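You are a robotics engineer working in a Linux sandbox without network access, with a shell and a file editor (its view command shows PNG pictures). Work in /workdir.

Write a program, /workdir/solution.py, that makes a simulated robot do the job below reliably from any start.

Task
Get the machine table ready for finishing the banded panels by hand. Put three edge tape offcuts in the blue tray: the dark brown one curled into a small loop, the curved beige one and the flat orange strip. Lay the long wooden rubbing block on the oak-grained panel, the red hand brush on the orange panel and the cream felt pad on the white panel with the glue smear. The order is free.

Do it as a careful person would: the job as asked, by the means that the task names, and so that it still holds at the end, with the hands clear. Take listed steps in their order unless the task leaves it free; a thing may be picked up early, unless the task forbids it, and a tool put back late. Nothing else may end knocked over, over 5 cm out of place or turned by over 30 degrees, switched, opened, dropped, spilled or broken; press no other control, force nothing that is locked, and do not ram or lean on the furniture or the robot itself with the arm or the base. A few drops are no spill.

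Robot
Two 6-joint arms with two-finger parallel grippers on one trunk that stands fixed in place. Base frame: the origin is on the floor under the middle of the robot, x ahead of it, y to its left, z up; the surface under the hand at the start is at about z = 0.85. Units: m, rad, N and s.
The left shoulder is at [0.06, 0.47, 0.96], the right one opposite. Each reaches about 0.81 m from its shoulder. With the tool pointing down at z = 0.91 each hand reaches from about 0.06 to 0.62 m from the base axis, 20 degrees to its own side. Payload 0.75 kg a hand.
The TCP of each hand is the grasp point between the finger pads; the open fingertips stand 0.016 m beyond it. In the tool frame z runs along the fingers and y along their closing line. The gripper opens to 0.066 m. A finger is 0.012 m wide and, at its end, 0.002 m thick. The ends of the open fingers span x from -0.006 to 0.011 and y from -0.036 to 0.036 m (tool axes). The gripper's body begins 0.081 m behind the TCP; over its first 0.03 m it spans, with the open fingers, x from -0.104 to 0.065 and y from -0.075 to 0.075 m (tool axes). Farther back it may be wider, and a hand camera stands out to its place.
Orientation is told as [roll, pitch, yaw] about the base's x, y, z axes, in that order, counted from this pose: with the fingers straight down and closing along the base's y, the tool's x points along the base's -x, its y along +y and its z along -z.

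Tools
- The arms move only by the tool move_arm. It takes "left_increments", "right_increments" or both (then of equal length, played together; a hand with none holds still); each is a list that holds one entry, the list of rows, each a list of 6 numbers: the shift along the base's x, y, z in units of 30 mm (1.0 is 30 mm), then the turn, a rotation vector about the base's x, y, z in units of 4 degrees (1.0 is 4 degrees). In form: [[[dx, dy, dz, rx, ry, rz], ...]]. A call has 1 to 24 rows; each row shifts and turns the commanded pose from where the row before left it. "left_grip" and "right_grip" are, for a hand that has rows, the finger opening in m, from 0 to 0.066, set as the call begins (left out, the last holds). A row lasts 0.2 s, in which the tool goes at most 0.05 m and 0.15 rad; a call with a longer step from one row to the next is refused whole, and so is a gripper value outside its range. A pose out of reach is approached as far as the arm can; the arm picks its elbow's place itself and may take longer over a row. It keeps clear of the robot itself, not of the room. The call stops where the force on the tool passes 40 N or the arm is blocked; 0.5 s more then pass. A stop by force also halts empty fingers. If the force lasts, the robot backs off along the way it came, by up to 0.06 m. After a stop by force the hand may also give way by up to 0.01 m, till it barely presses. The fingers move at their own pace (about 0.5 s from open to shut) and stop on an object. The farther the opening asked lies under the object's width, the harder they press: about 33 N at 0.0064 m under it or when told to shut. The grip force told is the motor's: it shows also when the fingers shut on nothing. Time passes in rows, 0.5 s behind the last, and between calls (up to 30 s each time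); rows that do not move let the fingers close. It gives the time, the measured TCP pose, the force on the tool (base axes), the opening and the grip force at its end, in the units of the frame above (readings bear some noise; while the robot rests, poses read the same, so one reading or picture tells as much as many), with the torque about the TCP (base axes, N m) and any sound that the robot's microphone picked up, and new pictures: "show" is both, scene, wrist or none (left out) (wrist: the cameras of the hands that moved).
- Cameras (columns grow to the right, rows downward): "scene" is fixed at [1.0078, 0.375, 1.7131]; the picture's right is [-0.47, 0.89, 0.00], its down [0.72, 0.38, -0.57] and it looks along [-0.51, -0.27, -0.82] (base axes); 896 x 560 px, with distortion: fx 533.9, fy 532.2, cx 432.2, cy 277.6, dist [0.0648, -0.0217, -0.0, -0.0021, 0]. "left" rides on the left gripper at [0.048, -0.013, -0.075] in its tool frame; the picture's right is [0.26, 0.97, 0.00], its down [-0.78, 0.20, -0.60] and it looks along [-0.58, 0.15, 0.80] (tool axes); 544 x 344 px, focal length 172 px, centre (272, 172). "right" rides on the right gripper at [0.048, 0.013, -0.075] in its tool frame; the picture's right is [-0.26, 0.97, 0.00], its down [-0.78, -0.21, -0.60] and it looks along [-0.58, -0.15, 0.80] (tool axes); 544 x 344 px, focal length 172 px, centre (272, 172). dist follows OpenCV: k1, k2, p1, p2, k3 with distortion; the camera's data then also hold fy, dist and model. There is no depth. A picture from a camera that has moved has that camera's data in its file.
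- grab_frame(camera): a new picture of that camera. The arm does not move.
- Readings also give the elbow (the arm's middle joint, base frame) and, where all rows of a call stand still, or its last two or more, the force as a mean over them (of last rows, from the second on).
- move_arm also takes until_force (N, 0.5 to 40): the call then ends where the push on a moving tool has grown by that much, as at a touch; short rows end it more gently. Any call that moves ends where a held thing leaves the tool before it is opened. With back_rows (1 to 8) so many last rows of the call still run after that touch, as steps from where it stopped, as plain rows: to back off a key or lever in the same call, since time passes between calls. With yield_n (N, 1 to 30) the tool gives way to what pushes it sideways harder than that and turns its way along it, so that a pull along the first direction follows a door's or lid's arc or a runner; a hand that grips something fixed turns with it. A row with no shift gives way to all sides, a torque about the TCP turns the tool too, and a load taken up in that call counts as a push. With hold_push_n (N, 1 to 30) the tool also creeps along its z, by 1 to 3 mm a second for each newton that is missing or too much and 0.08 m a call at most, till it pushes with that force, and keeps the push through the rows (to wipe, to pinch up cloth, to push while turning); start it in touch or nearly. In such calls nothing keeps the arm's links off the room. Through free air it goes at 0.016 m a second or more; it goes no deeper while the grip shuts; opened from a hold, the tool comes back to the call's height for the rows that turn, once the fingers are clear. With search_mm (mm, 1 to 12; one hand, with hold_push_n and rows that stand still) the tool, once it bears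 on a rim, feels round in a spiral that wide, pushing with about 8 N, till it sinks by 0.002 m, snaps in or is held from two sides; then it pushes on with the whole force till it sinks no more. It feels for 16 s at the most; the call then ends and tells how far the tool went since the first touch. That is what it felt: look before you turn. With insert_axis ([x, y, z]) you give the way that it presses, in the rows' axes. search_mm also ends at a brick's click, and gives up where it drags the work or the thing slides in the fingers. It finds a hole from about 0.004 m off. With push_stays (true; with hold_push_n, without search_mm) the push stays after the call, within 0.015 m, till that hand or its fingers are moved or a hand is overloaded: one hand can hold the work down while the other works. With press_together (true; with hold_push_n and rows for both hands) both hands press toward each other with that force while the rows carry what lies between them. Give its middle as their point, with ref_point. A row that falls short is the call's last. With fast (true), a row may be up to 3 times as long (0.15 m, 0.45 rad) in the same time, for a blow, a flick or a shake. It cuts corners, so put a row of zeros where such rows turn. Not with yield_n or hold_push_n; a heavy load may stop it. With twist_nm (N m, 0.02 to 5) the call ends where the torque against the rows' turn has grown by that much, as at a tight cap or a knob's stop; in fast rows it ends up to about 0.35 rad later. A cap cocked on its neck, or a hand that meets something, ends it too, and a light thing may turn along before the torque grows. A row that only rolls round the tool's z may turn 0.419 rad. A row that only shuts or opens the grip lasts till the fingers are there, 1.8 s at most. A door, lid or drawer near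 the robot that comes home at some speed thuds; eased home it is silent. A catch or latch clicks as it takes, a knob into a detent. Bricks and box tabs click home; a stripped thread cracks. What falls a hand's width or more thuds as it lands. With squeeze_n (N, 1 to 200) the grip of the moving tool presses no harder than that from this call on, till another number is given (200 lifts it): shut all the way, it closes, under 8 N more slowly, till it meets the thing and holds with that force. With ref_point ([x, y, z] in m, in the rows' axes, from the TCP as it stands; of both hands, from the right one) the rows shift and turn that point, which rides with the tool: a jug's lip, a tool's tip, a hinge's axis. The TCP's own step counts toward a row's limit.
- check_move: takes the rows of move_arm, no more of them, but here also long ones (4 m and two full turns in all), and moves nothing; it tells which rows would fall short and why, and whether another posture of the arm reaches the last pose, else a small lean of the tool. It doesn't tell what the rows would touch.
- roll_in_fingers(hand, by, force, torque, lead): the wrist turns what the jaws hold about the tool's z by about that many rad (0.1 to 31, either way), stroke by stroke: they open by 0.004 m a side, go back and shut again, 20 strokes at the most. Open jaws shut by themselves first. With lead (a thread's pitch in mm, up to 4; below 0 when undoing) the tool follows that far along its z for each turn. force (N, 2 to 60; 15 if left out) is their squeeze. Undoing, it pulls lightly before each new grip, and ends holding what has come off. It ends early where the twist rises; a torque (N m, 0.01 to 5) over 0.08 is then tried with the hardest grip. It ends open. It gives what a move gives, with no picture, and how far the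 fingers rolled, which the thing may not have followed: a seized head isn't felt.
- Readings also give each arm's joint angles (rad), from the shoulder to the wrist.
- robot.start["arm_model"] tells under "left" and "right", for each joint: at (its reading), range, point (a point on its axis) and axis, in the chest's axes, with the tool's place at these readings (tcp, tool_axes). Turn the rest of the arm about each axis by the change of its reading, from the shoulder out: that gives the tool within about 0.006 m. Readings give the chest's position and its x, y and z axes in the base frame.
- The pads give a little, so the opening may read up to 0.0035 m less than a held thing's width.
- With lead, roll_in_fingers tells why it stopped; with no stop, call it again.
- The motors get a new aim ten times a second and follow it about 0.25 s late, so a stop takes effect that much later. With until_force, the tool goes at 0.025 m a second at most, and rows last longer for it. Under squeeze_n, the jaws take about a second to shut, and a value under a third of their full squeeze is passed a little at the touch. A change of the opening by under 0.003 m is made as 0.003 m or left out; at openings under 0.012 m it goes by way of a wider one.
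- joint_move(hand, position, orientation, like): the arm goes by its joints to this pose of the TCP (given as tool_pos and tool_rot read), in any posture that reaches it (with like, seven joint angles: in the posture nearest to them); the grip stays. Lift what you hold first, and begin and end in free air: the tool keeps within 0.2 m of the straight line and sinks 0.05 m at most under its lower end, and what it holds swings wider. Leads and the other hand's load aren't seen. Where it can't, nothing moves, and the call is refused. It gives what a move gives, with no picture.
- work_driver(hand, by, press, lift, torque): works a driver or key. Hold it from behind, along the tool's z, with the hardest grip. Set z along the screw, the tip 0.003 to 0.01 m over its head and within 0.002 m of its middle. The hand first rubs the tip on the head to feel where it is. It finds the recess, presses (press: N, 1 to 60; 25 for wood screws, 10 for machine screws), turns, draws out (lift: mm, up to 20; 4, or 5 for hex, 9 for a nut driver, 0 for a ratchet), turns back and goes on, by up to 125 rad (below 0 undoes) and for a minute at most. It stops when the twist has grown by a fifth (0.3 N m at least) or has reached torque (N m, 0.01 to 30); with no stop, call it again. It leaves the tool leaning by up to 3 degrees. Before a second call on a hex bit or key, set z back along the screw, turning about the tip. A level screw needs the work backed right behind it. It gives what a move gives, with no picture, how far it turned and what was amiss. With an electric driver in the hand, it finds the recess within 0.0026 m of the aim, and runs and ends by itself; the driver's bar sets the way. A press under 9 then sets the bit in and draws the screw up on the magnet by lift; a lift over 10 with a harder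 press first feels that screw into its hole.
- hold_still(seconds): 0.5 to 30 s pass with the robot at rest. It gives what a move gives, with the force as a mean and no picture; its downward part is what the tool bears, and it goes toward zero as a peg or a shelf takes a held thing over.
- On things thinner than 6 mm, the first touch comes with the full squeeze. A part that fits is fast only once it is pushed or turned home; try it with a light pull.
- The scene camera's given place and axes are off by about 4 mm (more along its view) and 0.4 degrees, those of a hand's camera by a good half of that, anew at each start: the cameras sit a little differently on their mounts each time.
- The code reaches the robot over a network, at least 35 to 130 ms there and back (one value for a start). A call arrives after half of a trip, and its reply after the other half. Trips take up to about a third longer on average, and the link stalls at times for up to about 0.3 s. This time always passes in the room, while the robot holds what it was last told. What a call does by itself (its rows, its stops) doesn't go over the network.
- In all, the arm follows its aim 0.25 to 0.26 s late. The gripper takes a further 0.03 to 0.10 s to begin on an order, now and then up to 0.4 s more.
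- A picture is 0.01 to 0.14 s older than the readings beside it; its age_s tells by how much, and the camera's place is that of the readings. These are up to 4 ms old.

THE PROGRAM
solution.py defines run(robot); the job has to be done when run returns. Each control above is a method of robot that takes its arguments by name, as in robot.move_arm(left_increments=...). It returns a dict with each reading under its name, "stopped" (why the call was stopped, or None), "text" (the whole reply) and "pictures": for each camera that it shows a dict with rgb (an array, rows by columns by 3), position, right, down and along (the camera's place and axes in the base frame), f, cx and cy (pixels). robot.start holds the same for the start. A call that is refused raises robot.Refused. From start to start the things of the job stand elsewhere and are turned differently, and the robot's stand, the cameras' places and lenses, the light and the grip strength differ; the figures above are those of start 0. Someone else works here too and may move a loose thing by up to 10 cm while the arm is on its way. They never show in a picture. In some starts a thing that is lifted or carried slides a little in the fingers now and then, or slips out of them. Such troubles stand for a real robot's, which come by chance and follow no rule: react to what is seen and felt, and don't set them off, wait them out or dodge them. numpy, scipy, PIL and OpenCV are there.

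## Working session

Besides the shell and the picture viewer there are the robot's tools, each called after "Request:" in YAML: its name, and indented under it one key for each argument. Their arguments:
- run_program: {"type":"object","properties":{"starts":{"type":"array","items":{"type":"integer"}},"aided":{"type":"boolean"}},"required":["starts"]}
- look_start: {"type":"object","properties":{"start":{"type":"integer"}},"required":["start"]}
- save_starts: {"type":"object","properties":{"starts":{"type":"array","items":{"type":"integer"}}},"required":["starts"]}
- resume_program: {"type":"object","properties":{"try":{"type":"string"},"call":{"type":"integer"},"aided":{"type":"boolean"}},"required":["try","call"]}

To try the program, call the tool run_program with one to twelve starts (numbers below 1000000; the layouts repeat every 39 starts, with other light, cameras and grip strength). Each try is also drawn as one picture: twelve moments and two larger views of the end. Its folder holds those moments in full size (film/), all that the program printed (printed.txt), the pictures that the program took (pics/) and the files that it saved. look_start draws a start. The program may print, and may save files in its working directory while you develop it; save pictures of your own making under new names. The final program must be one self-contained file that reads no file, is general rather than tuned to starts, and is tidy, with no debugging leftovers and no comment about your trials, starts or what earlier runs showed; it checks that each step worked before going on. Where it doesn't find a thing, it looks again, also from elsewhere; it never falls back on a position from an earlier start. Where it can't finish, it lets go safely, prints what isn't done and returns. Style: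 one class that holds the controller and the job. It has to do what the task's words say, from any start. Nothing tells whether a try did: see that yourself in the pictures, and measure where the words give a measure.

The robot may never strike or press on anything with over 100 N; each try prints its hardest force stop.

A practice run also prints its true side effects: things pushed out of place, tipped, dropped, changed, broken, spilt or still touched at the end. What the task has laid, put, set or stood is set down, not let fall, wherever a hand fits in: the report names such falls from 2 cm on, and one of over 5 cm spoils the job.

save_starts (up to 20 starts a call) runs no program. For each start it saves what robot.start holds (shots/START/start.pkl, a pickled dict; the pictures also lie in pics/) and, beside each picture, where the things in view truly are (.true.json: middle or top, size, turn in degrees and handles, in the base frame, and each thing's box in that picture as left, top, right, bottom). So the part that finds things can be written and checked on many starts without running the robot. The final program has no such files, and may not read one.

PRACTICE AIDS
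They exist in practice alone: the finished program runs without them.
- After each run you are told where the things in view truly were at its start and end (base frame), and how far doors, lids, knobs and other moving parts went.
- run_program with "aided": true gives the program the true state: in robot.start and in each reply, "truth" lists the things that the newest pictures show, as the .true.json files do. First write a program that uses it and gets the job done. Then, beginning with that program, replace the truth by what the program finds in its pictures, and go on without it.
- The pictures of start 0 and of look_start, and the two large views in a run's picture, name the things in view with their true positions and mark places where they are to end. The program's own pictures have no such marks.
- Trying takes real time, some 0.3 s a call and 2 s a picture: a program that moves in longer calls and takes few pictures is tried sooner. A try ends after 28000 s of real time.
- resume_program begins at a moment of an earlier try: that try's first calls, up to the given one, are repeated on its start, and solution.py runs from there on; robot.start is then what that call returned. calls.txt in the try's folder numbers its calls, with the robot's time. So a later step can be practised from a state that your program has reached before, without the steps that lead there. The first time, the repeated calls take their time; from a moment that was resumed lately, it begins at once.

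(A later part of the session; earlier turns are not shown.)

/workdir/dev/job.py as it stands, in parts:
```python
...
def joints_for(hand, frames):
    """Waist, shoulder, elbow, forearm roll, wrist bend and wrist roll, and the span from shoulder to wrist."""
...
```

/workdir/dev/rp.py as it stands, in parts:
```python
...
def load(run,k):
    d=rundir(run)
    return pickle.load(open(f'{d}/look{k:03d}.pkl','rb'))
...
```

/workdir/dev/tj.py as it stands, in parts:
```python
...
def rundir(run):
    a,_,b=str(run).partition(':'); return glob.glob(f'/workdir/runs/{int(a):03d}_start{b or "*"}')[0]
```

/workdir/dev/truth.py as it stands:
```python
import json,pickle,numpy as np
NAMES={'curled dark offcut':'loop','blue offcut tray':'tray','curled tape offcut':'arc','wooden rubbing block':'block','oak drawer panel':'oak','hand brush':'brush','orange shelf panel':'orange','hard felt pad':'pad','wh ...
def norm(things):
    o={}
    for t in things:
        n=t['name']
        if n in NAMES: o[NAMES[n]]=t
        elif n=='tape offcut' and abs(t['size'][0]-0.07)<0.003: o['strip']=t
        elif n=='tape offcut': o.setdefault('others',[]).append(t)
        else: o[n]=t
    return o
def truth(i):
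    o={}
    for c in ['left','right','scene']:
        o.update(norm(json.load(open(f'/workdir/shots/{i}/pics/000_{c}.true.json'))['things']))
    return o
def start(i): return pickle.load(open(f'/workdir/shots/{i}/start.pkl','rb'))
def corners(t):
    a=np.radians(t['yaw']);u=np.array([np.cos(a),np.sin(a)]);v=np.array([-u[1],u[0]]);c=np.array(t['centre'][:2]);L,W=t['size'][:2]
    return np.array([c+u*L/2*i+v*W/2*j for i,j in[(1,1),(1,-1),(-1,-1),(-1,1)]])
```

Request:
run_program:
  starts: [2,9,16,35,11,13,29,30,15,26]
  aided: true

```text
start 2: the program ran to its end; ended at 356 s after 244 calls; force stops 5, the hardest at 40 N; side effects: none; picture: runs/017_start2/film.png
truly, at the start (base frame, m): curled dark offcut middle [0.362, 0.15, 0.859], turned 120.0 degrees; blue offcut tray middle [0.511, 0.01, 0.872], turned 90.0 degrees; curled tape offcut middle [0.408, -0.011, 0.861], turned 102.0 degrees; wooden rubbing block middle [0.363, -0.165, 0.866], turned -21.0 degrees; oak drawer panel middle [0.681, -0.09, 0.859], turned 90.0 degrees; hand brush middle [0.437, 0.361, 0.889], turned -105.0 degrees; orange shelf panel middle [0.784, 0.226, 0.859], turned 65.0 degrees; hard felt pad middle [0.272, -0.029, 0.862], turned 89.0 degrees; white door panel middle [0.534, -0.351, 0.859], turned 180.0 degrees; tape offcut middle [0.499, -0.143, 0.85], turned -173.0 degrees; tape offcut middle [0.472, 0.023, 0.854], turned 90.0 degrees; tape offcut middle [0.497, 0.011, 0.854], turned 90.0 degrees; tape offcut middle [0.524, 0.019, 0.854], turned 90.0 degrees; tool drawer middle [0.362, -0.197, 0.677], slid to 0.0 (shut 0.0, open 0.34); spares drawer middle [0.362, 0.263, 0.677], slid to 0.0 (shut 0.0, open 0.34)
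truly, at the end (base frame, m): curled dark offcut middle [0.495, -0.025, 0.865], turned 133.0 degrees; blue offcut tray middle [0.508, 0.013, 0.872], turned 89.0 degrees; curled tape offcut middle [0.525, 0.032, 0.866], turned 101.0 degrees; wooden rubbing block middle [0.682, -0.128, 0.884], turned -127.0 degrees; oak drawer panel middle [0.681, -0.09, 0.859], turned 90.0 degrees; hand brush middle [0.815, 0.188, 0.907], turned 155.0 degrees; orange shelf panel middle [0.784, 0.226, 0.859], turned 65.0 degrees; hard felt pad middle [0.534, -0.356, 0.88], turned 37.0 degrees; white door panel middle [0.534, -0.351, 0.859], turned 180.0 degrees; tape offcut middle [0.493, -0.011, 0.855], turned 28.0 degrees; glue pot lid middle [0.62, 0.54, 0.976], turned to -0.0 degrees (shut 0.0, open 105.0); pressure roller middle [0.63, 0.408, 0.884], turned to 0.0 degrees (shut 0.0, open 360.0); spares drawer middle [0.362, 0.263, 0.677], slid to 0.0 (shut 0.0, open 0.34); glue roller middle [0.686, 0.422, 0.884], turned to 0.0 degrees (shut 0.0, open 360.0)
truly, parts that move: tool drawer slides from 0 (shut) to 340 (open) mm: 0 at the start, 0 to 0 on the way, 0 at the end; spares drawer slides from 0 (shut) to 340 (open) mm: 0 at the start, 0 to 0 on the way, 0 at the end; glue pot lid turns from 0 (shut) to 105 (open) degrees: -0 at the start, -0 to -0 on the way, -0 at the end; pressure roller turns from 0 (shut) to 360 (open) degrees: 0 at the start, 0 to 0 on the way, 0 at the end; glue roller turns from 0 (shut) to 360 (open) degrees: 0 at the start, 0 to 0 on the way, 0 at the end
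Trying again: stopped in row 5 (left hand): the force on the tool passed its limit at 40 N (the readings are from after the stop); the commanded pose is now the measured one.
Trying again: stopped in row 3 (left hand): the force on the tool passed its limit at 40 N (the readings are from after the stop); the commanded pose is now the measured one.
Trying again: the orange panel has moved.
Trying again: the orange panel has moved.
Trying again: stopped in row 2 (left hand): the arm was blocked; the commanded pose is now the measured one.
Trying again: stopped in row 3 (left hand): the force on the tool passed its limit at 40 N (the readings are from after the stop); the commanded pose is now the measured one.
Trying again: stopped in row 4 (left hand): the force on the tool passed its limit at 40 N (the readings are from after the stop); the commanded pose is now the measured one.
Trying again: stopped in row 7 (left hand): the force on the tool passed its limit at 40 N (the readings are from after the stop); the commanded pose is now the measured one.
Done: all six things are seen in their places.

start 9: the program ran to its end; ended at 358 s after 247 calls; force stops 23, the hardest at 40 N; side effects: none; picture: runs/017_start9/film.png
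truly, at the start (base frame, m): curled dark offcut middle [0.349, 0.104, 0.859], turned 137.0 degrees; blue offcut tray middle [0.484, -0.06, 0.872], turned -97.0 degrees; curled tape offcut middle [0.325, -0.088, 0.861], turned -18.0 degrees; wooden rubbing block middle [0.503, -0.297, 0.866], turned 165.0 degrees; oak drawer panel middle [0.702, -0.19, 0.859], turned 90.0 degrees; hand brush middle [0.513, 0.229, 0.889], turned 109.0 degrees; orange shelf panel middle [0.751, 0.134, 0.859], turned 66.0 degrees; hard felt pad middle [0.301, -0.205, 0.862], turned -171.0 degrees; white door panel middle [0.538, -0.451, 0.859], turned 172.0 degrees; tape offcut middle [0.418, -0.202, 0.85], turned -89.0 degrees; tape offcut middle [0.47, -0.067, 0.854], turned -97.0 degrees; tape offcut middle [0.498, -0.063, 0.854], turned -97.0 degrees; tape offcut middle [0.521, -0.078, 0.854], turned -97.0 degrees; spares drawer middle [0.362, 0.163, 0.677], slid to 0.0 (shut 0.0, open 0.34)
truly, at the end (base frame, m): curled dark offcut middle [0.506, -0.029, 0.864], turned 112.0 degrees; blue offcut tray middle [0.484, -0.06, 0.872], turned -97.0 degrees; curled tape offcut middle [0.439, -0.064, 0.865], turned -105.0 degrees; wooden rubbing block middle [0.702, -0.209, 0.884], turned -127.0 degrees; oak drawer panel middle [0.702, -0.19, 0.859], turned 90.0 degrees; hand brush middle [0.794, 0.127, 0.907], turned 157.0 degrees; orange shelf panel middle [0.751, 0.134, 0.859], turned 66.0 degrees; hard felt pad middle [0.534, -0.445, 0.88], turned 150.0 degrees; white door panel middle [0.538, -0.451, 0.859], turned 172.0 degrees; tape offcut middle [0.5, -0.079, 0.855], turned -4.0 degrees; glue pot lid middle [0.62, 0.44, 0.976], turned to -0.0 degrees (shut 0.0, open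 105.0); ring spanner middle [0.433, 0.673, 0.854], turned -155.0 degrees; pressure roller middle [0.63, 0.308, 0.884], turned to 0.0 degrees (shut 0.0, open 360.0); tool drawer middle [0.362, -0.297, 0.677], slid to 0.0 (shut 0.0, open 0.34); tape offcut middle [0.472, -0.072, 0.854], turned -97.0 degrees; main switch middle [0.223, 0.5, 0.655], turned to 60.0 degrees (shut 0.0, open 60.0)
truly, parts that move: spares drawer slides from 0 (shut) to 340 (open) mm: 0 at the start, 0 to 0 on the way, 0 at the end; glue pot lid turns from 0 (shut) to 105 (open) degrees: -0 at the start, -0 to -0 on the way, -0 at the end; pressure roller turns from 0 (shut) to 360 (open) degrees: 0 at the start, 0 to 0 on the way, 0 at the end; tool drawer slides from 0 (shut) to 340 (open) mm: 0 at the start, 0 to 0 on the way, 0 at the end; glue roller turns from 0 (shut) to 360 (open) degrees: 0 at the start, 0 to 0 on the way, 0 at the end; pinch roller turns from 0 (shut) to 360 (open) degrees: -0.3 at the start, -0.3 to -0.3 on the way, -0.3 at the end; main switch turns from 0 (shut) to 60 (open) degrees: 60 at the start, 60 to 60 on the way, 60 at the end
ain: stopped in row 1 (left hand): the force on the tool passed its limit at 40 N (the readings are from after the stop); the commanded pose is now the measured one.
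Trying again: stopped in row 4 (left hand): the force on the tool passed its limit at 40 N (the readings are from after the stop); the commanded pose is now the measured one.
Trying again: stopped in row 1 (left hand): the force on the tool passed its limit at 40 N (the readings are from after the stop); the commanded pose is now the measured one.
Trying again: stopped in row 1 (left hand): the force on the tool passed its limit at 40 N (the readings are from after the stop); the commanded pose is now the measured one.
Trying again: stopped in row 4 (left hand): the force on the tool passed its limit at 40 N (the readings are from after the stop); the commanded pose is now the measured one.
Trying again: stopped in row 4 (left hand): the force on the tool passed its limit at 40 N (the readings are from after the stop); the commanded pose is now the measured one.
Trying again: stopped in row 1 (left hand): the force on the tool passed its limit at 40 N (the readings are from after the stop); the commanded pose is now the measured one.
Trying again: stopped in row 4 (left hand): the force on the tool passed its limit at 40 N (the readings are from after the stop); the commanded pose is now the measured one.
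Trying again: stopped in row 4 (left hand): the force on the tool passed its limit at 40 N (the readings are from after the stop); the commanded pose is now the measured one.
Trying again: stopped in row 4 (left hand): the force on the tool passed its limit at 40 N (the readings are from after the stop); the commanded pose is now the measured one.
Trying again: stopped in row 5 (left hand): the force on the tool passed its limit at 40 N (the readings are from after the stop); the commanded pose is now the measured one.
Trying again: stopped in row 1 (left hand): the force on the tool passed its limit at 40 N (the readings are from after the stop); the commanded pose is now the measured one.
Trying again: stopped in row 5 (left hand): the force on the tool passed its limit at 40 N (the readings are from after the stop); the commanded pose is now the measured one.
Trying again: stopped in row 1 (left hand): the force on the tool passed its limit at 40 N (the readings are from after the stop); the commanded pose is now the measured one.
Not done: the brush has not been laid on the orange panel.

start 16: the program ran to its end; ended at 349 s after 223 calls; force stops 0; side effects: none; picture: runs/017_start16/film.png
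truly, at the start (base frame, m): curled dark offcut middle [0.285, 0.018, 0.859], turned 107.0 degrees; blue offcut tray middle [0.532, 0.005, 0.872], turned -106.0 degrees; curled tape offcut middle [0.344, -0.105, 0.861], turned 13.0 degrees; wooden rubbing block middle [0.413, -0.274, 0.866], turned -178.0 degrees; oak drawer panel middle [0.696, -0.19, 0.859], turned 90.0 degrees; hand brush middle [0.487, 0.283, 0.889], turned -75.0 degrees; orange shelf panel middle [0.727, 0.13, 0.859], turned -86.0 degrees; hard felt pad middle [0.333, -0.189, 0.862], turned -12.0 degrees; white door panel middle [0.428, -0.466, 0.859], turned 2.0 degrees; tape offcut middle [0.514, -0.212, 0.85], turned 4.0 degrees; tape offcut middle [0.517, 0.0, 0.854], turned -106.0 degrees; tape offcut middle [0.545, 0.0, 0.854], turned -106.0 degrees; tape offcut middle [0.566, -0.018, 0.854], turned -106.0 degrees; part label middle [0.696, -0.19, 0.868], turned 90.0 degrees; tool drawer middle [0.362, -0.297, 0.677], slid to 0.0 (shut 0.0, open 0.34); spares drawer middle [0.362, 0.163, 0.677], slid to 0.0 (shut 0.0, open 0.34)
truly, at the end (base frame, m): curled dark offcut middle [0.529, 0.014, 0.879], turned 131.0 degrees; blue offcut tray middle [0.532, 0.005, 0.872], turned -106.0 degrees; curled tape offcut middle [0.55, -0.022, 0.866], turned 37.0 degrees; wooden rubbing block middle [0.696, -0.21, 0.884], turned -127.0 degrees; oak drawer panel middle [0.696, -0.19, 0.859], turned 90.0 degrees; hand brush middle [0.684, 0.206, 0.907], turned -33.0 degrees; orange shelf panel middle [0.727, 0.13, 0.859], turned -86.0 degrees; hard felt pad middle [0.427, -0.465, 0.88], turned -44.0 degrees; white door panel middle [0.428, -0.466, 0.859], turned 2.0 degrees; tape offcut middle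 [0.518, -0.025, 0.855], turned -143.0 degrees; glue pot lid middle [0.62, 0.44, 0.976], turned to -0.0 degrees (shut 0.0, open 105.0); ring spanner middle [0.433, 0.673, 0.854], turned -155.0 degrees; pressure roller middle [0.63, 0.308, 0.884], turned to 0.0 degrees (shut 0.0, open 360.0); tool drawer middle [0.362, -0.297, 0.677], slid to 0.0 (shut 0.0, open 0.34); glue roller middle [0.686, 0.322, 0.884], turned to 0.0 degrees (shut 0.0, open 360.0); main switch middle [0.223, 0.5, 0.655], turned to 60.0 degrees (shut 0.0, open 60.0)
truly, parts that move: tool drawer slides from 0 (shut) to 340 (open) mm: 0 at the start, 0 to 0 on the way, 0 at the end; spares drawer slides from 0 (shut) to 340 (open) mm: 0 at the start, 0 to 0 on the way, 0 at the end; glue pot lid turns from 0 (shut) to 105 (open) degrees: -0 at the start, -0 to -0 on the way, -0 at the end; pressure roller turns from 0 (shut) to 360 (open) degrees: 0 at the start, 0 to 0 on the way, 0 at the end; glue roller turns from 0 (shut) to 360 (open) degrees: 0 at the start, 0 to 0 on the way, 0 at the end; main switch turns from 0 (shut) to 60 (open) degrees: 60 at the start, 60 to 60 on the way, 60 at the end
Trying again: the strip is not where it was seen.
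Trying again: the strip is not where it was seen.
Trying again: the strip has shifted in the fingers.
Trying again: the loop is not seen where it was laid.
Not confirmed: the strip was laid, but is not seen at the end.

start 35: the program ran to its end; ended at 321 s after 218 calls; force stops 6, the hardest at 40 N; side effects: none; picture: runs/017_start35/film.png
truly, at the start (base frame, m): curled dark offcut middle [0.311, 0.168, 0.859], turned 97.0 degrees; blue offcut tray middle [0.457, 0.038, 0.872], turned -95.0 degrees; curled tape offcut middle [0.305, 0.054, 0.861], turned -162.0 degrees; wooden rubbing block middle [0.424, -0.21, 0.866], turned 0.0 degrees; oak drawer panel middle [0.634, -0.09, 0.859], turned 90.0 degrees; hand brush middle [0.358, 0.284, 0.889], turned -11.0 degrees; orange shelf panel middle [0.748, 0.231, 0.859], turned 93.0 degrees; hard felt pad middle [0.262, -0.14, 0.862], turned -170.0 degrees; white door panel middle [0.474, -0.34, 0.859], turned 0.0 degrees; tape offcut middle [0.439, -0.124, 0.85], turned 162.0 degrees; tape offcut middle [0.444, 0.03, 0.854], turned -95.0 degrees; tape offcut middle [0.471, 0.036, 0.854], turned -95.0 degrees; tape offcut middle [0.495, 0.022, 0.854], turned -95.0 degrees; part label middle [0.634, -0.09, 0.868], turned 90.0 degrees; spares drawer middle [0.362, 0.263, 0.677], slid to 0.0 (shut 0.0, open 0.34)
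truly, at the end (base frame, m): curled dark offcut middle [0.476, 0.045, 0.865], turned 114.0 degrees; blue offcut tray middle [0.457, 0.038, 0.872], turned -95.0 degrees; curled tape offcut middle [0.419, 0.061, 0.865], turned -103.0 degrees; wooden rubbing block middle [0.634, -0.119, 0.884], turned 53.0 degrees; oak drawer panel middle [0.634, -0.09, 0.859], turned 90.0 degrees; hand brush middle [0.699, 0.274, 0.907], turned -28.0 degrees; orange shelf panel middle [0.748, 0.231, 0.859], turned 93.0 degrees; hard felt pad middle [0.472, -0.343, 0.88], turned 150.0 degrees; white door panel middle [0.474, -0.34, 0.859], turned 0.0 degrees; tape offcut middle [0.448, -0.001, 0.855], turned 49.0 degrees; glue pot lid middle [0.62, 0.54, 0.976], turned to -0.0 degrees (shut 0.0, open 105.0); pressure roller middle [0.63, 0.408, 0.884], turned to 0.0 degrees (shut 0.0, open 360.0); spares drawer middle [0.362, 0.263, 0.677], slid to 0.0 (shut 0.0, open 0.34); glue roller middle [0.686, 0.422, 0.884], turned to 0.0 degrees (shut 0.0, open 360.0); ring spanner middle [0.433, 0.773, 0.854], turned -155.0 degrees; tool drawer middle [0.362, -0.197, 0.677], slid to 0.0 (shut 0.0, open 0.34)
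truly, parts that move: spares drawer slides from 0 (shut) to 340 (open) mm: 0 at the start, 0 to 0 on the way, 0 at the end; glue pot lid turns from 0 (shut) to 105 (open) degrees: -0 at the start, -0 to -0 on the way, -0 at the end; pressure roller turns from 0 (shut) to 360 (open) degrees: 0 at the start, 0 to 0 on the way, 0 at the end; glue roller turns from 0 (shut) to 360 (open) degrees: 0 at the start, 0 to 0 on the way, 0 at the end; wing screw turns from 0 (shut) to 180 (open) degrees: 0 at the start, 0 to 0 on the way, 0 at the end; tool drawer slides from 0 (shut) to 340 (open) mm: 0 at the start, 0 to 0 on the way, 0 at the end
Trying again: stopped in row 4 (left hand): the force on the tool passed its limit at 40 N (the readings are from after the stop); the commanded pose is now the measured one.
Trying again: stopped in row 1 (left hand): the force on the tool passed its limit at 40 N (the readings are from after the stop); the commanded pose is now the measured one.
Trying again: stopped in row 2 (left hand): the force on the tool passed its limit at 40 N (the readings are from after the stop); the commanded pose is now the measured one.
Trying again: stopped in row 2 (left hand): the force on the tool passed its limit at 40 N (the readings are from after the stop); the commanded pose is now the measured one.
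Trying again: stopped in row 1 (left hand): the force on the tool passed its limit at 40 N (the readings are from after the stop); the commanded pose is now the measured one.
Trying again: stopped in row 3 (left hand): the force on the tool passed its limit at 40 N (the readings are from after the stop); the commanded pose is now the measured one.
Trying again: the strip has shifted in the fingers.
Done: all six things are seen in their places.

start 11: the program ran to its end; ended at 290 s after 192 calls; force stops 0; side effects: none; picture: runs/017_start11/film.png
truly, at the start (base frame, m): curled dark offcut middle [0.376, 0.275, 0.859], turned 125.0 degrees; blue offcut tray middle [0.467, 0.028, 0.872], turned 93.0 degrees; curled tape offcut middle [0.323, 0.042, 0.861], turned 161.0 degrees; wooden rubbing block middle [0.363, -0.224, 0.866], turned 163.0 degrees; oak drawer panel middle [0.637, -0.09, 0.859], turned 90.0 degrees; hand brush middle [0.475, 0.383, 0.889], turned -86.0 degrees; orange shelf panel middle [0.687, 0.243, 0.859], turned -117.0 degrees; hard felt pad middle [0.303, -0.121, 0.862], turned 127.0 degrees; white door panel middle [0.374, -0.363, 0.859], turned -2.0 degrees; tape offcut middle [0.492, -0.157, 0.85], turned -158.0 degrees; tape offcut middle [0.427, 0.039, 0.854], turned 93.0 degrees; tape offcut middle [0.453, 0.028, 0.854], turned 93.0 degrees; tape offcut middle [0.479, 0.038, 0.854], turned 93.0 degrees; shelf label middle [0.615, 0.19, 0.868], turned -117.0 degrees; spares drawer middle [0.362, 0.263, 0.677], slid to 0.0 (shut 0.0, open 0.34); part label middle [0.637, -0.09, 0.868], turned 90.0 degrees
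truly, at the end (base frame, m): curled dark offcut middle [0.447, 0.035, 0.865], turned 121.0 degrees; blue offcut tray middle [0.467, 0.028, 0.872], turned 93.0 degrees; curled tape offcut middle [0.503, 0.042, 0.865], turned 84.0 degrees; wooden rubbing block middle [0.636, -0.121, 0.884], turned 52.0 degrees; oak drawer panel middle [0.637, -0.09, 0.859], turned 90.0 degrees; hand brush middle [0.708, 0.267, 0.907], turned -156.0 degrees; orange shelf panel middle [0.687, 0.243, 0.859], turned -117.0 degrees; hard felt pad middle [0.371, -0.365, 0.88], turned 134.0 degrees; white door panel middle [0.374, -0.363, 0.859], turned -2.0 degrees; tape offcut middle [0.463, -0.011, 0.855], turned 47.0 degrees; glue pot lid middle [0.62, 0.54, 0.976], turned to -0.0 degrees (shut 0.0, open 105.0); pressure roller middle [0.63, 0.408, 0.884], turned to 0.0 degrees (shut 0.0, open 360.0); spares drawer middle [0.362, 0.263, 0.677], slid to 0.0 (shut 0.0, open 0.34); shelf label middle [0.615, 0.19, 0.868], turned -117.0 degrees; glue roller middle [0.686, 0.422, 0.884], turned to 0.0 degrees (shut 0.0, open 360.0); tape offcut middle [0.427, 0.039, 0.854], turned 93.0 degrees
truly, parts that move: spares drawer slides from 0 (shut) to 340 (open) mm: 0 at the start, 0 to 0 on the way, 0 at the end; glue pot lid turns from 0 (shut) to 105 (open) degrees: -0 at the start, -0 to -0 on the way, -0 at the end; pressure roller turns from 0 (shut) to 360 (open) degrees: 0 at the start, 0 to 0 on the way, 0 at the end; glue roller turns from 0 (shut) to 360 (open) degrees: 0 at the start, 0 to 0 on the way, 0 at the end; tool drawer slides from 0 (shut) to 340 (open) mm: 0 at the start, 0 to 0 on the way, 0 at the end
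Trying again: the strip has shifted in the fingers.
Done: all six things are seen in their places.

start 13: the program ran to its end; ended at 297 s after 196 calls; force stops 1, the hardest at 40 N; side effects: none; picture: runs/017_start13/film.png
truly, at the start (base frame, m): curled dark offcut middle [0.293, 0.331, 0.859], turned -1.0 degrees; blue offcut tray middle [0.497, 0.19, 0.872], turned 104.0 degrees; curled tape offcut middle [0.336, 0.213, 0.861], turned 113.0 degrees; wooden rubbing block middle [0.458, -0.01, 0.866], turned 0.0 degrees; oak drawer panel middle [0.668, 0.11, 0.859], turned 90.0 degrees; hand brush middle [0.406, 0.47, 0.889], turned -9.0 degrees; orange shelf panel middle [0.749, 0.418, 0.859], turned -79.0 degrees; hard felt pad middle [0.371, 0.07, 0.862], turned -101.0 degrees; white door panel middle [0.55, -0.157, 0.859], turned -5.0 degrees; tape offcut middle [0.499, 0.046, 0.85], turned -14.0 degrees; tape offcut middle [0.456, 0.193, 0.854], turned 104.0 degrees; tape offcut middle [0.483, 0.188, 0.854], turned 104.0 degrees; tape offcut middle [0.507, 0.202, 0.854], turned 104.0 degrees; pressure roller middle [0.63, 0.608, 0.884], turned to 0.0 degrees (shut 0.0, open 360.0); tool drawer middle [0.362, 0.003, 0.677], slid to 0.0 (shut 0.0, open 0.34); shelf label middle [0.725, 0.332, 0.868], turned -79.0 degrees
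truly, at the end (base frame, m): curled dark offcut middle [0.5, 0.153, 0.864], turned -13.0 degrees; blue offcut tray middle [0.497, 0.19, 0.872], turned 104.0 degrees; curled tape offcut middle [0.536, 0.216, 0.866], turned 94.0 degrees; wooden rubbing block middle [0.668, 0.139, 0.884], turned -53.0 degrees; oak drawer panel middle [0.668, 0.11, 0.859], turned 90.0 degrees; hand brush middle [0.705, 0.431, 0.907], turned -27.0 degrees; orange shelf panel middle [0.749, 0.418, 0.859], turned -79.0 degrees; hard felt pad middle [0.547, -0.163, 0.88], turned -129.0 degrees; white door panel middle [0.55, -0.157, 0.859], turned -5.0 degrees; tape offcut middle [0.515, 0.191, 0.855], turned 21.0 degrees; tape offcut middle [0.456, 0.193, 0.854], turned 104.0 degrees; tape offcut middle [0.483, 0.188, 0.854], turned 104.0 degrees; tape offcut middle [0.508, 0.202, 0.854], turned 103.0 degrees; spares drawer middle [0.362, 0.463, 0.677], slid to 0.0 (shut 0.0, open 0.34); pressure roller middle [0.63, 0.608, 0.884], turned to 0.0 degrees (shut 0.0, open 360.0)
truly, parts that move: pressure roller turns from 0 (shut) to 360 (open) degrees: 0 at the start, 0 to 0 on the way, 0 at the end; tool drawer slides from 0 (shut) to 340 (open) mm: 0 at the start, 0 to 0 on the way, 0 at the end; spares drawer slides from 0 (shut) to 340 (open) mm: 0 at the start, 0 to 0 on the way, 0 at the end; glue roller turns from 0 (shut) to 360 (open) degrees: 0 at the start, 0 to 0 on the way, 0 at the end; glue pot lid turns from 0 (shut) to 105 (open) degrees: -0 at the start, -0 to -0 on the way, -0 at the end
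Trying again: stopped in row 23 (left hand): the force on the tool passed its limit at 40 N (the readings are from after the stop); the commanded pose is now the measured one.
Done: all six things are seen in their places.

start 29: the program ran to its end; ended at 360 s after 229 calls; force stops 6, the hardest at 40 N; side effects: none; picture: runs/017_start29/film.png
truly, at the start (base frame, m): curled dark offcut middle [0.427, 0.174, 0.859], turned 62.0 degrees; blue offcut tray middle [0.525, -0.04, 0.872], turned 90.0 degrees; curled tape offcut middle [0.279, -0.026, 0.861], turned -119.0 degrees; wooden rubbing block middle [0.421, -0.256, 0.866], turned 168.0 degrees; oak drawer panel middle [0.695, -0.14, 0.859], turned 90.0 degrees; hand brush middle [0.501, 0.389, 0.889], turned -88.0 degrees; orange shelf panel middle [0.766, 0.197, 0.859], turned -132.0 degrees; hard felt pad middle [0.356, -0.16, 0.862], turned -151.0 degrees; white door panel middle [0.534, -0.431, 0.859], turned -178.0 degrees; tape offcut middle [0.545, -0.185, 0.85], turned 15.0 degrees; tape offcut middle [0.486, -0.027, 0.854], turned 90.0 degrees; tape offcut middle [0.511, -0.039, 0.854], turned 90.0 degrees; tape offcut middle [0.538, -0.031, 0.854], turned 90.0 degrees
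truly, at the end (base frame, m): curled dark offcut middle [0.521, -0.025, 0.875], turned -28.0 degrees; blue offcut tray middle [0.525, -0.04, 0.872], turned 90.0 degrees; curled tape offcut middle [0.491, -0.064, 0.866], turned -113.0 degrees; wooden rubbing block middle [0.694, -0.171, 0.884], turned -128.0 degrees; oak drawer panel middle [0.695, -0.14, 0.859], turned 90.0 degrees; hand brush middle [0.758, 0.173, 0.907], turned -170.0 degrees; orange shelf panel middle [0.766, 0.197, 0.859], turned -132.0 degrees; hard felt pad middle [0.533, -0.436, 0.88], turned 173.0 degrees; white door panel middle [0.534, -0.431, 0.859], turned -178.0 degrees; tape offcut middle [0.508, -0.077, 0.855], turned -126.0 degrees; glue pot lid middle [0.62, 0.49, 0.976], turned to -0.0 degrees (shut 0.0, open 105.0); pressure roller middle [0.63, 0.358, 0.884], turned to 0.0 degrees (shut 0.0, open 360.0); tool drawer middle [0.362, -0.247, 0.677], slid to 0.0 (shut 0.0, open 0.34); spares drawer middle [0.362, 0.213, 0.677], slid to 0.0 (shut 0.0, open 0.34); main switch middle [0.223, 0.55, 0.655], turned to 60.0 degrees (shut 0.0, open 60.0)
truly, parts that move: glue pot lid turns from 0 (shut) to 105 (open) degrees: -0 at the start, -0 to -0 on the way, -0 at the end; pressure roller turns from 0 (shut) to 360 (open) degrees: 0 at the start, 0 to 0 on the way, 0 at the end; tool drawer slides from 0 (shut) to 340 (open) mm: 0 at the start, 0 to 0 on the way, 0 at the end; spares drawer slides from 0 (shut) to 340 (open) mm: 0 at the start, 0 to 0 on the way, 0 at the end; glue roller turns from 0 (shut) to 360 (open) degrees: 0 at the start, 0 to 0 on the way, 0 at the end; main switch turns from 0 (shut) to 60 (open) degrees: 60 at the start, 60 to 60 on the way, 60 at the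 end
Trying again: stopped in row 1 (left hand): the force on the tool passed its limit at 40 N (the readings are from after the stop); the commanded pose is now the measured one.
Trying again: stopped in row 4 (left hand): the force on the tool passed its limit at 40 N (the readings are from after the stop); the commanded pose is now the measured one.
Trying again: stopped in row 4 (left hand): the force on the tool passed its limit at 40 N (the readings are from after the stop); the commanded pose is now the measured one.
Trying again: stopped in row 4 (left hand): the force on the tool passed its limit at 40 N (the readings are from after the stop); the commanded pose is now the measured one.
Trying again: stopped in row 4 (left hand): the force on the tool passed its limit at 40 N (the readings are from after the stop); the commanded pose is now the measured one.
Trying again: stopped in row 19 (left hand): the force on the tool passed its limit at 40 N (the readings are from after the stop); the commanded pose is now the measured one.
Not confirmed: the loop was laid, but is not seen at the end.

start 30: the program ran to its end; ended at 314 s after 222 calls; force stops 2, the hardest at 40 N; side effects: none; picture: runs/017_start30/film.png
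truly, at the start (base frame, m): curled dark offcut middle [0.355, 0.167, 0.859], turned 17.0 degrees; blue offcut tray middle [0.42, -0.035, 0.872], turned 90.0 degrees; curled tape offcut middle [0.273, -0.022, 0.861], turned -49.0 degrees; wooden rubbing block middle [0.397, -0.272, 0.866], turned 2.0 degrees; oak drawer panel middle [0.59, -0.135, 0.859], turned 90.0 degrees; hand brush middle [0.326, 0.303, 0.889], turned -16.0 degrees; orange shelf panel middle [0.702, 0.167, 0.859], turned -157.0 degrees; hard felt pad middle [0.26, -0.152, 0.862], turned -45.0 degrees; white door panel middle [0.43, -0.385, 0.859], turned 0.0 degrees; tape offcut middle [0.35, -0.217, 0.85], turned -179.0 degrees; tape offcut middle [0.381, -0.022, 0.854], turned 90.0 degrees; tape offcut middle [0.406, -0.034, 0.854], turned 90.0 degrees; tape offcut middle [0.433, -0.026, 0.854], turned 90.0 degrees; part label middle [0.59, -0.135, 0.868], turned 90.0 degrees; shelf label middle [0.613, 0.172, 0.868], turned -157.0 degrees; tool drawer middle [0.362, -0.197, 0.677], slid to 0.0 (shut 0.0, open 0.34)
truly, at the end (base frame, m): curled dark offcut middle [0.443, -0.003, 0.864], turned 90.0 degrees; blue offcut tray middle [0.42, -0.033, 0.872], turned 90.0 degrees; curled tape offcut middle [0.38, -0.038, 0.867], turned -102.0 degrees; wooden rubbing block middle [0.589, -0.146, 0.884], turned -120.0 degrees; oak drawer panel middle [0.59, -0.135, 0.859], turned 90.0 degrees; hand brush middle [0.687, 0.168, 0.907], turned -179.0 degrees; orange shelf panel middle [0.702, 0.167, 0.859], turned -157.0 degrees; hard felt pad middle [0.431, -0.385, 0.88], turned -46.0 degrees; white door panel middle [0.43, -0.385, 0.859], turned 0.0 degrees; tape offcut middle [0.421, -0.065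, 0.855], turned 179.0 degrees; glue pot lid middle [0.62, 0.54, 0.976], turned to -0.0 degrees (shut 0.0, open 105.0); pressure roller middle [0.63, 0.408, 0.884], turned to 0.0 degrees (shut 0.0, open 360.0); emergency stop button middle [0.411, 0.74, 1.3], slid to 0.0 (shut 0.0, open 0.008); spares drawer middle [0.362, 0.263, 0.677], slid to 0.0 (shut 0.0, open 0.34); glue roller middle [0.686, 0.422, 0.884], turned to 0.0 degrees (shut 0.0, open 360.0); shelf label middle [0.613, 0.172, 0.868], turned -157.0 degrees
truly, parts that move: tool drawer slides from 0 (shut) to 340 (open) mm: 0 at the start, 0 to 0 on the way, 0 at the end; glue pot lid turns from 0 (shut) to 105 (open) degrees: -0 at the start, -0 to -0 on the way, -0 at the end; pressure roller turns from 0 (shut) to 360 (open) degrees: 0 at the start, 0 to 0 on the way, 0 at the end; emergency stop button slides from 0 (shut) to 8 (open) mm: 0 at the start, 0 to 0 on the way, 0 at the end; spares drawer slides from 0 (shut) to 340 (open) mm: 0 at the start, 0 to 0 on the way, 0 at the end; glue roller turns from 0 (shut) to 360 (open) degrees: 0 at the start, 0 to 0 on the way, 0 at the end
Trying again: stopped in row 6 (left hand): the force on the tool passed its limit at 40 N (the readings are from after the stop); the commanded pose is now the measured one.
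Trying again: the pad has shifted in the fingers.
Trying again: stopped in row 1 (right hand): the force on the tool passed its limit at 40 N (the readings are from after the stop); the commanded pose is now the measured one.
Done: all six things are seen in their places.

start 15: the program ran to its end; ended at 289 s after 197 calls; force stops 0; side effects: none; picture: runs/017_start15/film.png
truly, at the start (base frame, m): curled dark offcut middle [0.385, 0.199, 0.859], turned -173.0 degrees; blue offcut tray middle [0.47, -0.038, 0.872], turned 90.0 degrees; curled tape offcut middle [0.315, -0.03, 0.861], turned -36.0 degrees; wooden rubbing block middle [0.418, -0.258, 0.866], turned 9.0 degrees; oak drawer panel middle [0.64, -0.138, 0.859], turned 90.0 degrees; hand brush middle [0.461, 0.403, 0.889], turned -72.0 degrees; orange shelf panel middle [0.732, 0.227, 0.859], turned -20.0 degrees; hard felt pad middle [0.325, -0.166, 0.862], turned -103.0 degrees; white door panel middle [0.48, -0.388, 0.859], turned 0.0 degrees; tape offcut middle [0.503, -0.179, 0.85], turned 51.0 degrees; tape offcut middle [0.431, -0.025, 0.854], turned 90.0 degrees; tape offcut middle [0.456, -0.037, 0.854], turned 90.0 degrees; tape offcut middle [0.483, -0.029, 0.854], turned 90.0 degrees; part label middle [0.64, -0.138, 0.868], turned 90.0 degrees; tool drawer middle [0.412, -0.197, 0.677], slid to 0.0 (shut 0.0, open 0.34)
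truly, at the end (base frame, m): curled dark offcut middle [0.493, -0.005, 0.864], turned 102.0 degrees; blue offcut tray middle [0.47, -0.038, 0.872], turned 90.0 degrees; curled tape offcut middle [0.441, -0.051, 0.867], turned -88.0 degrees; wooden rubbing block middle [0.639, -0.169, 0.884], turned 53.0 degrees; oak drawer panel middle [0.64, -0.138, 0.859], turned 90.0 degrees; hand brush middle [0.743, 0.226, 0.907], turned 167.0 degrees; orange shelf panel middle [0.732, 0.227, 0.859], turned -20.0 degrees; hard felt pad middle [0.484, -0.393, 0.88], turned -143.0 degrees; white door panel middle [0.48, -0.388, 0.859], turned 0.0 degrees; tape offcut middle [0.488, -0.06, 0.855], turned 1.0 degrees; glue pot lid middle [0.67, 0.54, 0.976], turned to -0.0 degrees (shut 0.0, open 105.0); pressure roller middle [0.68, 0.408, 0.884], turned to 0.0 degrees (shut 0.0, open 360.0); spares drawer middle [0.412, 0.263, 0.677], slid to 0.0 (shut 0.0, open 0.34)
truly, parts that move: tool drawer slides from 0 (shut) to 340 (open) mm: 0 at the start, 0 to 0 on the way, 0 at the end; glue pot lid turns from 0 (shut) to 105 (open) degrees: -0 at the start, -0 to -0 on the way, -0 at the end; pressure roller turns from 0 (shut) to 360 (open) degrees: 0 at the start, 0 to 0 on the way, 0 at the end; spares drawer slides from 0 (shut) to 340 (open) mm: 0 at the start, 0 to 0 on the way, 0 at the end; glue roller turns from 0 (shut) to 360 (open) degrees: 0 at the start, 0 to 0 on the way, 0 at the end
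Done: all six things are seen in their places.

start 26: the program ran to its end; ended at 356 s after 248 calls; force stops 14, the hardest at 40 N; side effects: none; picture: runs/017_start26/film.png
truly, at the start (base frame, m): curled dark offcut middle [0.273, 0.235, 0.859], turned 86.0 degrees; blue offcut tray middle [0.388, 0.105, 0.872], turned -89.0 degrees; curled tape offcut middle [0.255, 0.007, 0.861], turned -95.0 degrees; wooden rubbing block middle [0.486, -0.19, 0.866], turned -6.0 degrees; oak drawer panel middle [0.659, -0.09, 0.859], turned 90.0 degrees; hand brush middle [0.512, 0.288, 0.889], turned 93.0 degrees; orange shelf panel middle [0.736, 0.211, 0.859], turned 149.0 degrees; hard felt pad middle [0.274, -0.136, 0.862], turned -66.0 degrees; white door panel middle [0.485, -0.374, 0.859], turned 168.0 degrees; tape offcut middle [0.466, -0.125, 0.85], turned 139.0 degrees; tape offcut middle [0.375, 0.096, 0.854], turned -89.0 degrees; tape offcut middle [0.402, 0.104, 0.854], turned -89.0 degrees; tape offcut middle [0.427, 0.093, 0.854], turned -89.0 degrees; spares drawer middle [0.362, 0.263, 0.677], slid to 0.0 (shut 0.0, open 0.34); tool drawer middle [0.362, -0.197, 0.677], slid to 0.0 (shut 0.0, open 0.34); part label middle [0.659, -0.09, 0.868], turned 90.0 degrees
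truly, at the end (base frame, m): curled dark offcut middle [0.406, 0.132, 0.864], turned 68.0 degrees; blue offcut tray middle [0.388, 0.105, 0.872], turned -89.0 degrees; curled tape offcut middle [0.347, 0.093, 0.865], turned -104.0 degrees; wooden rubbing block middle [0.66, -0.12, 0.884], turned 52.0 degrees; oak drawer panel middle [0.659, -0.09, 0.859], turned 90.0 degrees; hand brush middle [0.719, 0.218, 0.907], turned 172.0 degrees; orange shelf panel middle [0.736, 0.211, 0.859], turned 149.0 degrees; hard felt pad middle [0.481, -0.377, 0.88], turned -49.0 degrees; white door panel middle [0.485, -0.374, 0.859], turned 168.0 degrees; tape offcut middle [0.391, 0.063, 0.855], turned 69.0 degrees; glue pot lid middle [0.62, 0.54, 0.976], turned to -0.0 degrees (shut 0.0, open 105.0); pressure roller middle [0.63, 0.408, 0.884], turned to 0.0 degrees (shut 0.0, open 360.0); tape offcut middle [0.402, 0.104, 0.854], turned -89.0 degrees; tape offcut middle [0.375, 0.096, 0.854], turned -89.0 degrees; tape offcut middle [0.427, 0.093, 0.854], turned -89.0 degrees; spares drawer middle [0.362, 0.263, 0.677], slid to 0.0 (shut 0.0, open 0.34)
truly, parts that move: spares drawer slides from 0 (shut) to 340 (open) mm: 0 at the start, 0 to 0 on the way, 0 at the end; tool drawer slides from 0 (shut) to 340 (open) mm: 0 at the start, 0 to 0 on the way, 0 at the end; glue pot lid turns from 0 (shut) to 105 (open) degrees: -0 at the start, -0 to -0 on the way, -0 at the end; pressure roller turns from 0 (shut) to 360 (open) degrees: 0 at the start, 0 to 0 on the way, 0 at the end; glue roller turns from 0 (shut) to 360 (open) degrees: 0 at the start, 0 to 0 on the way, 0 at the end
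tool passed its limit at 40 N (the readings are from after the stop); the commanded pose is now the measured one.
Trying again: stopped in row 4 (left hand): the force on the tool passed its limit at 40 N (the readings are from after the stop); the commanded pose is now the measured one.
Trying again: stopped in row 5 (left hand): the force on the tool passed its limit at 40 N (the readings are from after the stop); the commanded pose is now the measured one.
Trying again: stopped in row 5 (left hand): the force on the tool passed its limit at 40 N (the readings are from after the stop); the commanded pose is now the measured one.
Trying again: stopped in row 4 (left hand): the force on the tool passed its limit at 40 N (the readings are from after the stop); the commanded pose is now the measured one.
Trying again: stopped in row 4 (left hand): the force on the tool passed its limit at 40 N (the readings are from after the stop); the commanded pose is now the measured one.
Trying again: stopped in row 4 (left hand): the force on the tool passed its limit at 40 N (the readings are from after the stop); the commanded pose is now the measured one.
Trying again: stopped in row 4 (left hand): the force on the tool passed its limit at 40 N (the readings are from after the stop); the commanded pose is now the measured one.
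Trying again: stopped in row 4 (left hand): the force on the tool passed its limit at 40 N (the readings are from after the stop); the commanded pose is now the measured one.
Trying again: stopped in row 3 (left hand): the force on the tool passed its limit at 40 N (the readings are from after the stop); the commanded pose is now the measured one.
Trying again: stopped in row 4 (left hand): the force on the tool passed its limit at 40 N (the readings are from after the stop); the commanded pose is now the measured one.
Trying again: stopped in row 4 (left hand): the force on the tool passed its limit at 40 N (the readings are from after the stop); the commanded pose is now the measured one.
Trying again: stopped in row 4 (left hand): the force on the tool passed its limit at 40 N (the readings are from after the stop); the commanded pose is now the measured one.
Trying again: stopped in row 4 (left hand): the force on the tool passed its limit at 40 N (the readings are from after the stop); the commanded pose is now the measured one.
Trying again: the strip has shifted in the fingers.
Not done: the brush has not been laid on the orange panel.
```

```bash
cd /workdir/dev; export OMP_NUM_THREADS=1 OPENBLAS_NUM_THREADS=1; cat > m3.py <<'E'
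from tj import *
import sys
np.set_printoptions(precision=1,suppress=True,linewidth=220)
for r in sys.argv[1:]:
    M=pickle.load(open(rundir(r)+'/moves.pkl','rb')); n=0; print(r)
    for m in M:
        if m['stopped'] and n<5:
            n+=1; h=m['hand']; q,s=joints_for(h,m['after']); g=joints_for(h,m['goal'])[1] if m['goal'] is not None else 0
            print('  c',m['c'],m['stopped'][11:17],f'of {len(m["rows"])} held {m["held"]} span {joints_for(h,m["before"])[1]:.3f}->{s:.3f} goal {g:.3f} z {m["before"][2,3]:.3f}->{m["after"][2,3]:.3f} sum',m['rows'].sum(0)[:3]*1000,'F',m['F'])
E
python m3.py 17:2 17:9 17:35 17:13 17:29 17:30 17:26
```

```text
17:2
  c 177 row 5  of 10 held brush span 0.606->0.604 goal 0.571 z 1.066->0.920 sum [  24.8   -5.3 -124.3] F [5.7, -2.2, -10.8]
  c 183 row 3  of 4 held brush span 0.605->0.605 goal 0.604 z 0.934->0.922 sum [12.6 -1.7 60.9] F [-1.0, 0.7, 0.5]
  c 198 row 2  of 2 held brush span 0.606->0.606 goal 0.608 z 0.916->0.904 sum [-0.6  3.  12.8] F [4.9, -2.3, -2.7]
  c 205 row 3  of 3 held brush span 0.606->0.603 goal 0.612 z 0.966->0.873 sum [  1.9  11.9 -47.7] F [-0.4, 0.8, -6.4]
  c 218 row 4  of 4 held brush span 0.605->0.594 goal 0.565 z 0.977->0.924 sum [ -4.9  -0.5 -34.8] F [-30.8, 10.6, -3.5]
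17:9
  c 161 row 1  of 1 held brush span 0.603->0.602 goal 0.601 z 1.013->1.012 sum [ 1.3  3.6 29.4] F [-14.9, 8.7, -4.0]
  c 165 row 5  of 5 held brush span 0.603->0.589 goal 0.581 z 1.018->0.941 sum [  7.1  -5.4 -52.6] F [-33.2, 16.6, -6.0]
  c 166 row 1  of 1 held brush span 0.589->0.589 goal 0.591 z 0.941->0.940 sum [ 0.3 -0.5 20.1] F [-9.4, 4.5, -2.1]
  c 170 row 5  of 5 held brush span 0.592->0.591 goal 0.581 z 0.951->0.947 sum [-2.6  4.2 12.1] F [-33.5, 16.0, -5.5]
  c 174 row 4  of 4 held brush span 0.593->0.589 goal 0.584 z 0.956->0.940 sum [-3.2  4.5 17.3] F [-28.5, 13.8, -7.2]
17:35
  c 25 row 4  of 7 held brush span 0.600->0.591 goal 0.573 z 1.023->0.985 sum [  -0.5    1.4 -102.8] F [-29.8, 8.3, -10.6]
  c 26 row 1  of 1 held brush span 0.591->0.596 goal 0.594 z 0.985->0.994 sum [0.7 0.2 3.1] F [15.3, -4.1, 4.9]
  c 31 row 2  of 2 held brush span 0.599->0.598 goal 0.602 z 1.011->1.009 sum [-5.   2.9 33.9] F [18.4, -3.8, 6.0]
  c 39 row 2  of 8 held brush span 0.599->0.599 goal 0.572 z 1.030->1.025 sum [   5.5    0.2 -109.1] F [-25.4, 7.2, -11.0]
  c 40 row 1  of 1 held brush span 0.599->0.598 goal 0.603 z 1.025->1.021 sum [-5.1  1.8 17. ] F [-34.0, 8.7, -13.6]
17:13
  c 38 row 23 of 29 held None span 0.597->0.589 goal 0.570 z 1.051->0.984 sum [-280.8 -449.5  -46.2] F [-17.6, 19.7, -8.7]
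17:29
  c 148 row 1  of 1 held loop span 0.599->0.596 goal 0.593 z 0.947->0.937 sum [-2.8 -3.7 18.4] F [-12.3, 13.1, -4.1]
  c 153 row 4  of 4 held loop span 0.599->0.593 goal 0.590 z 0.957->0.932 sum [ -1.9   9.2 -14.1] F [-19.9, 21.1, -5.3]
  c 157 row 4  of 4 held loop span 0.595->0.592 goal 0.589 z 0.940->0.936 sum [-2.7  2.1 21.4] F [-21.7, 22.1, -5.6]
  c 161 row 4  of 4 held loop span 0.594->0.592 goal 0.590 z 0.943->0.934 sum [ 3.1  1.  19. ] F [-20.6, 20.3, -6.0]
  c 165 row 4  of 4 held loop span 0.595->0.591 goal 0.590 z 0.944->0.933 sum [-3.9  1.  17.2] F [-19.0, 19.8, -6.1]
17:30
  c 26 row 6  of 15 held brush span 0.603->0.594 goal 0.570 z 1.114->1.039 sum [  43.8  -31.  -190.8] F [-25.0, 15.9, -13.3]
  c 109 row 1  of 4 held None span 0.409->0.408 goal 0.000 z 0.868->0.868 sum [0. 0. 0.] F [-1.7, -0.7, 1.0]
17:26
  c 24 row 1  of 1 held brush span 0.600->0.597 goal 0.594 z 0.979->0.963 sum [ 0.3  5.4 17.3] F [-6.2, 3.3, -4.2]
  c 29 row 4  of 4 held brush span 0.599->0.593 goal 0.589 z 0.967->0.947 sum [-0.3  1.4 10.3] F [-30.6, 13.0, -7.0]
  c 34 row 5  of 5 held brush span 0.598->0.592 goal 0.590 z 0.962->0.941 sum [ 0.5 15.2 -3. ] F [-29.1, 13.4, -6.7]
  c 38 row 5  of 5 held brush span 0.596->0.593 goal 0.590 z 0.947->0.952 sum [ 0.9  5.  34.7] F [-30.3, 14.1, -6.4]
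  c 43 row 4  of 4 held brush span 0.597->0.593 goal 0.591 z 0.964->0.950 sum [-3.   1.1 -1. ] F [-29.0, 13.0, -5.6]
```

```bash
cd /workdir/dev; export OMP_NUM_THREADS=1 OPENBLAS_NUM_THREADS=1; cat > m4.py <<'E'
from tj import *
import sys,glob
R=[]
for d in sum([glob.glob(f'/workdir/runs/{int(a):03d}_*') for a in sys.argv[1:]],[]):
    for m in pickle.load(open(d+'/moves.pkl','rb')):
        if m['goal'] is None: continue
        h=m['hand']; b,a,g=(joints_for(h,m[k])[1] for k in('before','after','goal'))
        R.append((b,a,g,bool(m['stopped']),np.linalg.norm(m['F']),m['held']=='brush',h=='left'))
R=np.array(R)
for lo in (.53,.55,.56,.57,.575,.58,.585,.59,.595,.6):
    hi=lo+(.02 if lo==.53 else .01 if lo<.57 or lo==.6 else .005); s=f'{lo:.3f}'
    for nm,sel in (('out',(R[:,2]>R[:,0])),('in',(R[:,2]<=R[:,0]))):
        top=np.maximum(R[:,0],R[:,1]); k=sel&(top>=lo)&(top<hi); ok=k&(R[:,3]==0)
        s+=f'  {nm}: n {k.sum():3d} stops {int(R[k,3].sum()):2d} maxF {R[ok,4].max() if ok.any() else 0:.0f}'
    print(s)
E
python m4.py 15 17; grep -h "PLAN loop" ../runs/017_start29/log.txt
```

```text
0.530  out: n 110 stops  0 maxF 27  in: n 133 stops  0 maxF 30
0.550  out: n  72 stops  0 maxF 30  in: n  85 stops  0 maxF 33
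0.560  out: n  46 stops  0 maxF 32  in: n  53 stops  0 maxF 34
0.570  out: n  22 stops  0 maxF 31  in: n  26 stops  0 maxF 38
0.575  out: n  11 stops  0 maxF 32  in: n  16 stops  0 maxF 34
0.580  out: n  17 stops  0 maxF 33  in: n  21 stops  0 maxF 38
0.585  out: n  10 stops  1 maxF 37  in: n  12 stops  0 maxF 36
0.590  out: n  26 stops  2 maxF 39  in: n  14 stops  7 maxF 37
0.595  out: n  75 stops  9 maxF 40  in: n  41 stops 30 maxF 37
0.600  out: n  33 stops  2 maxF 39  in: n  31 stops  7 maxF 23
PLAN loop c131 cost 4.2 (1.1) left at [11.9 23.8] tilt 35 open 0.022 
```

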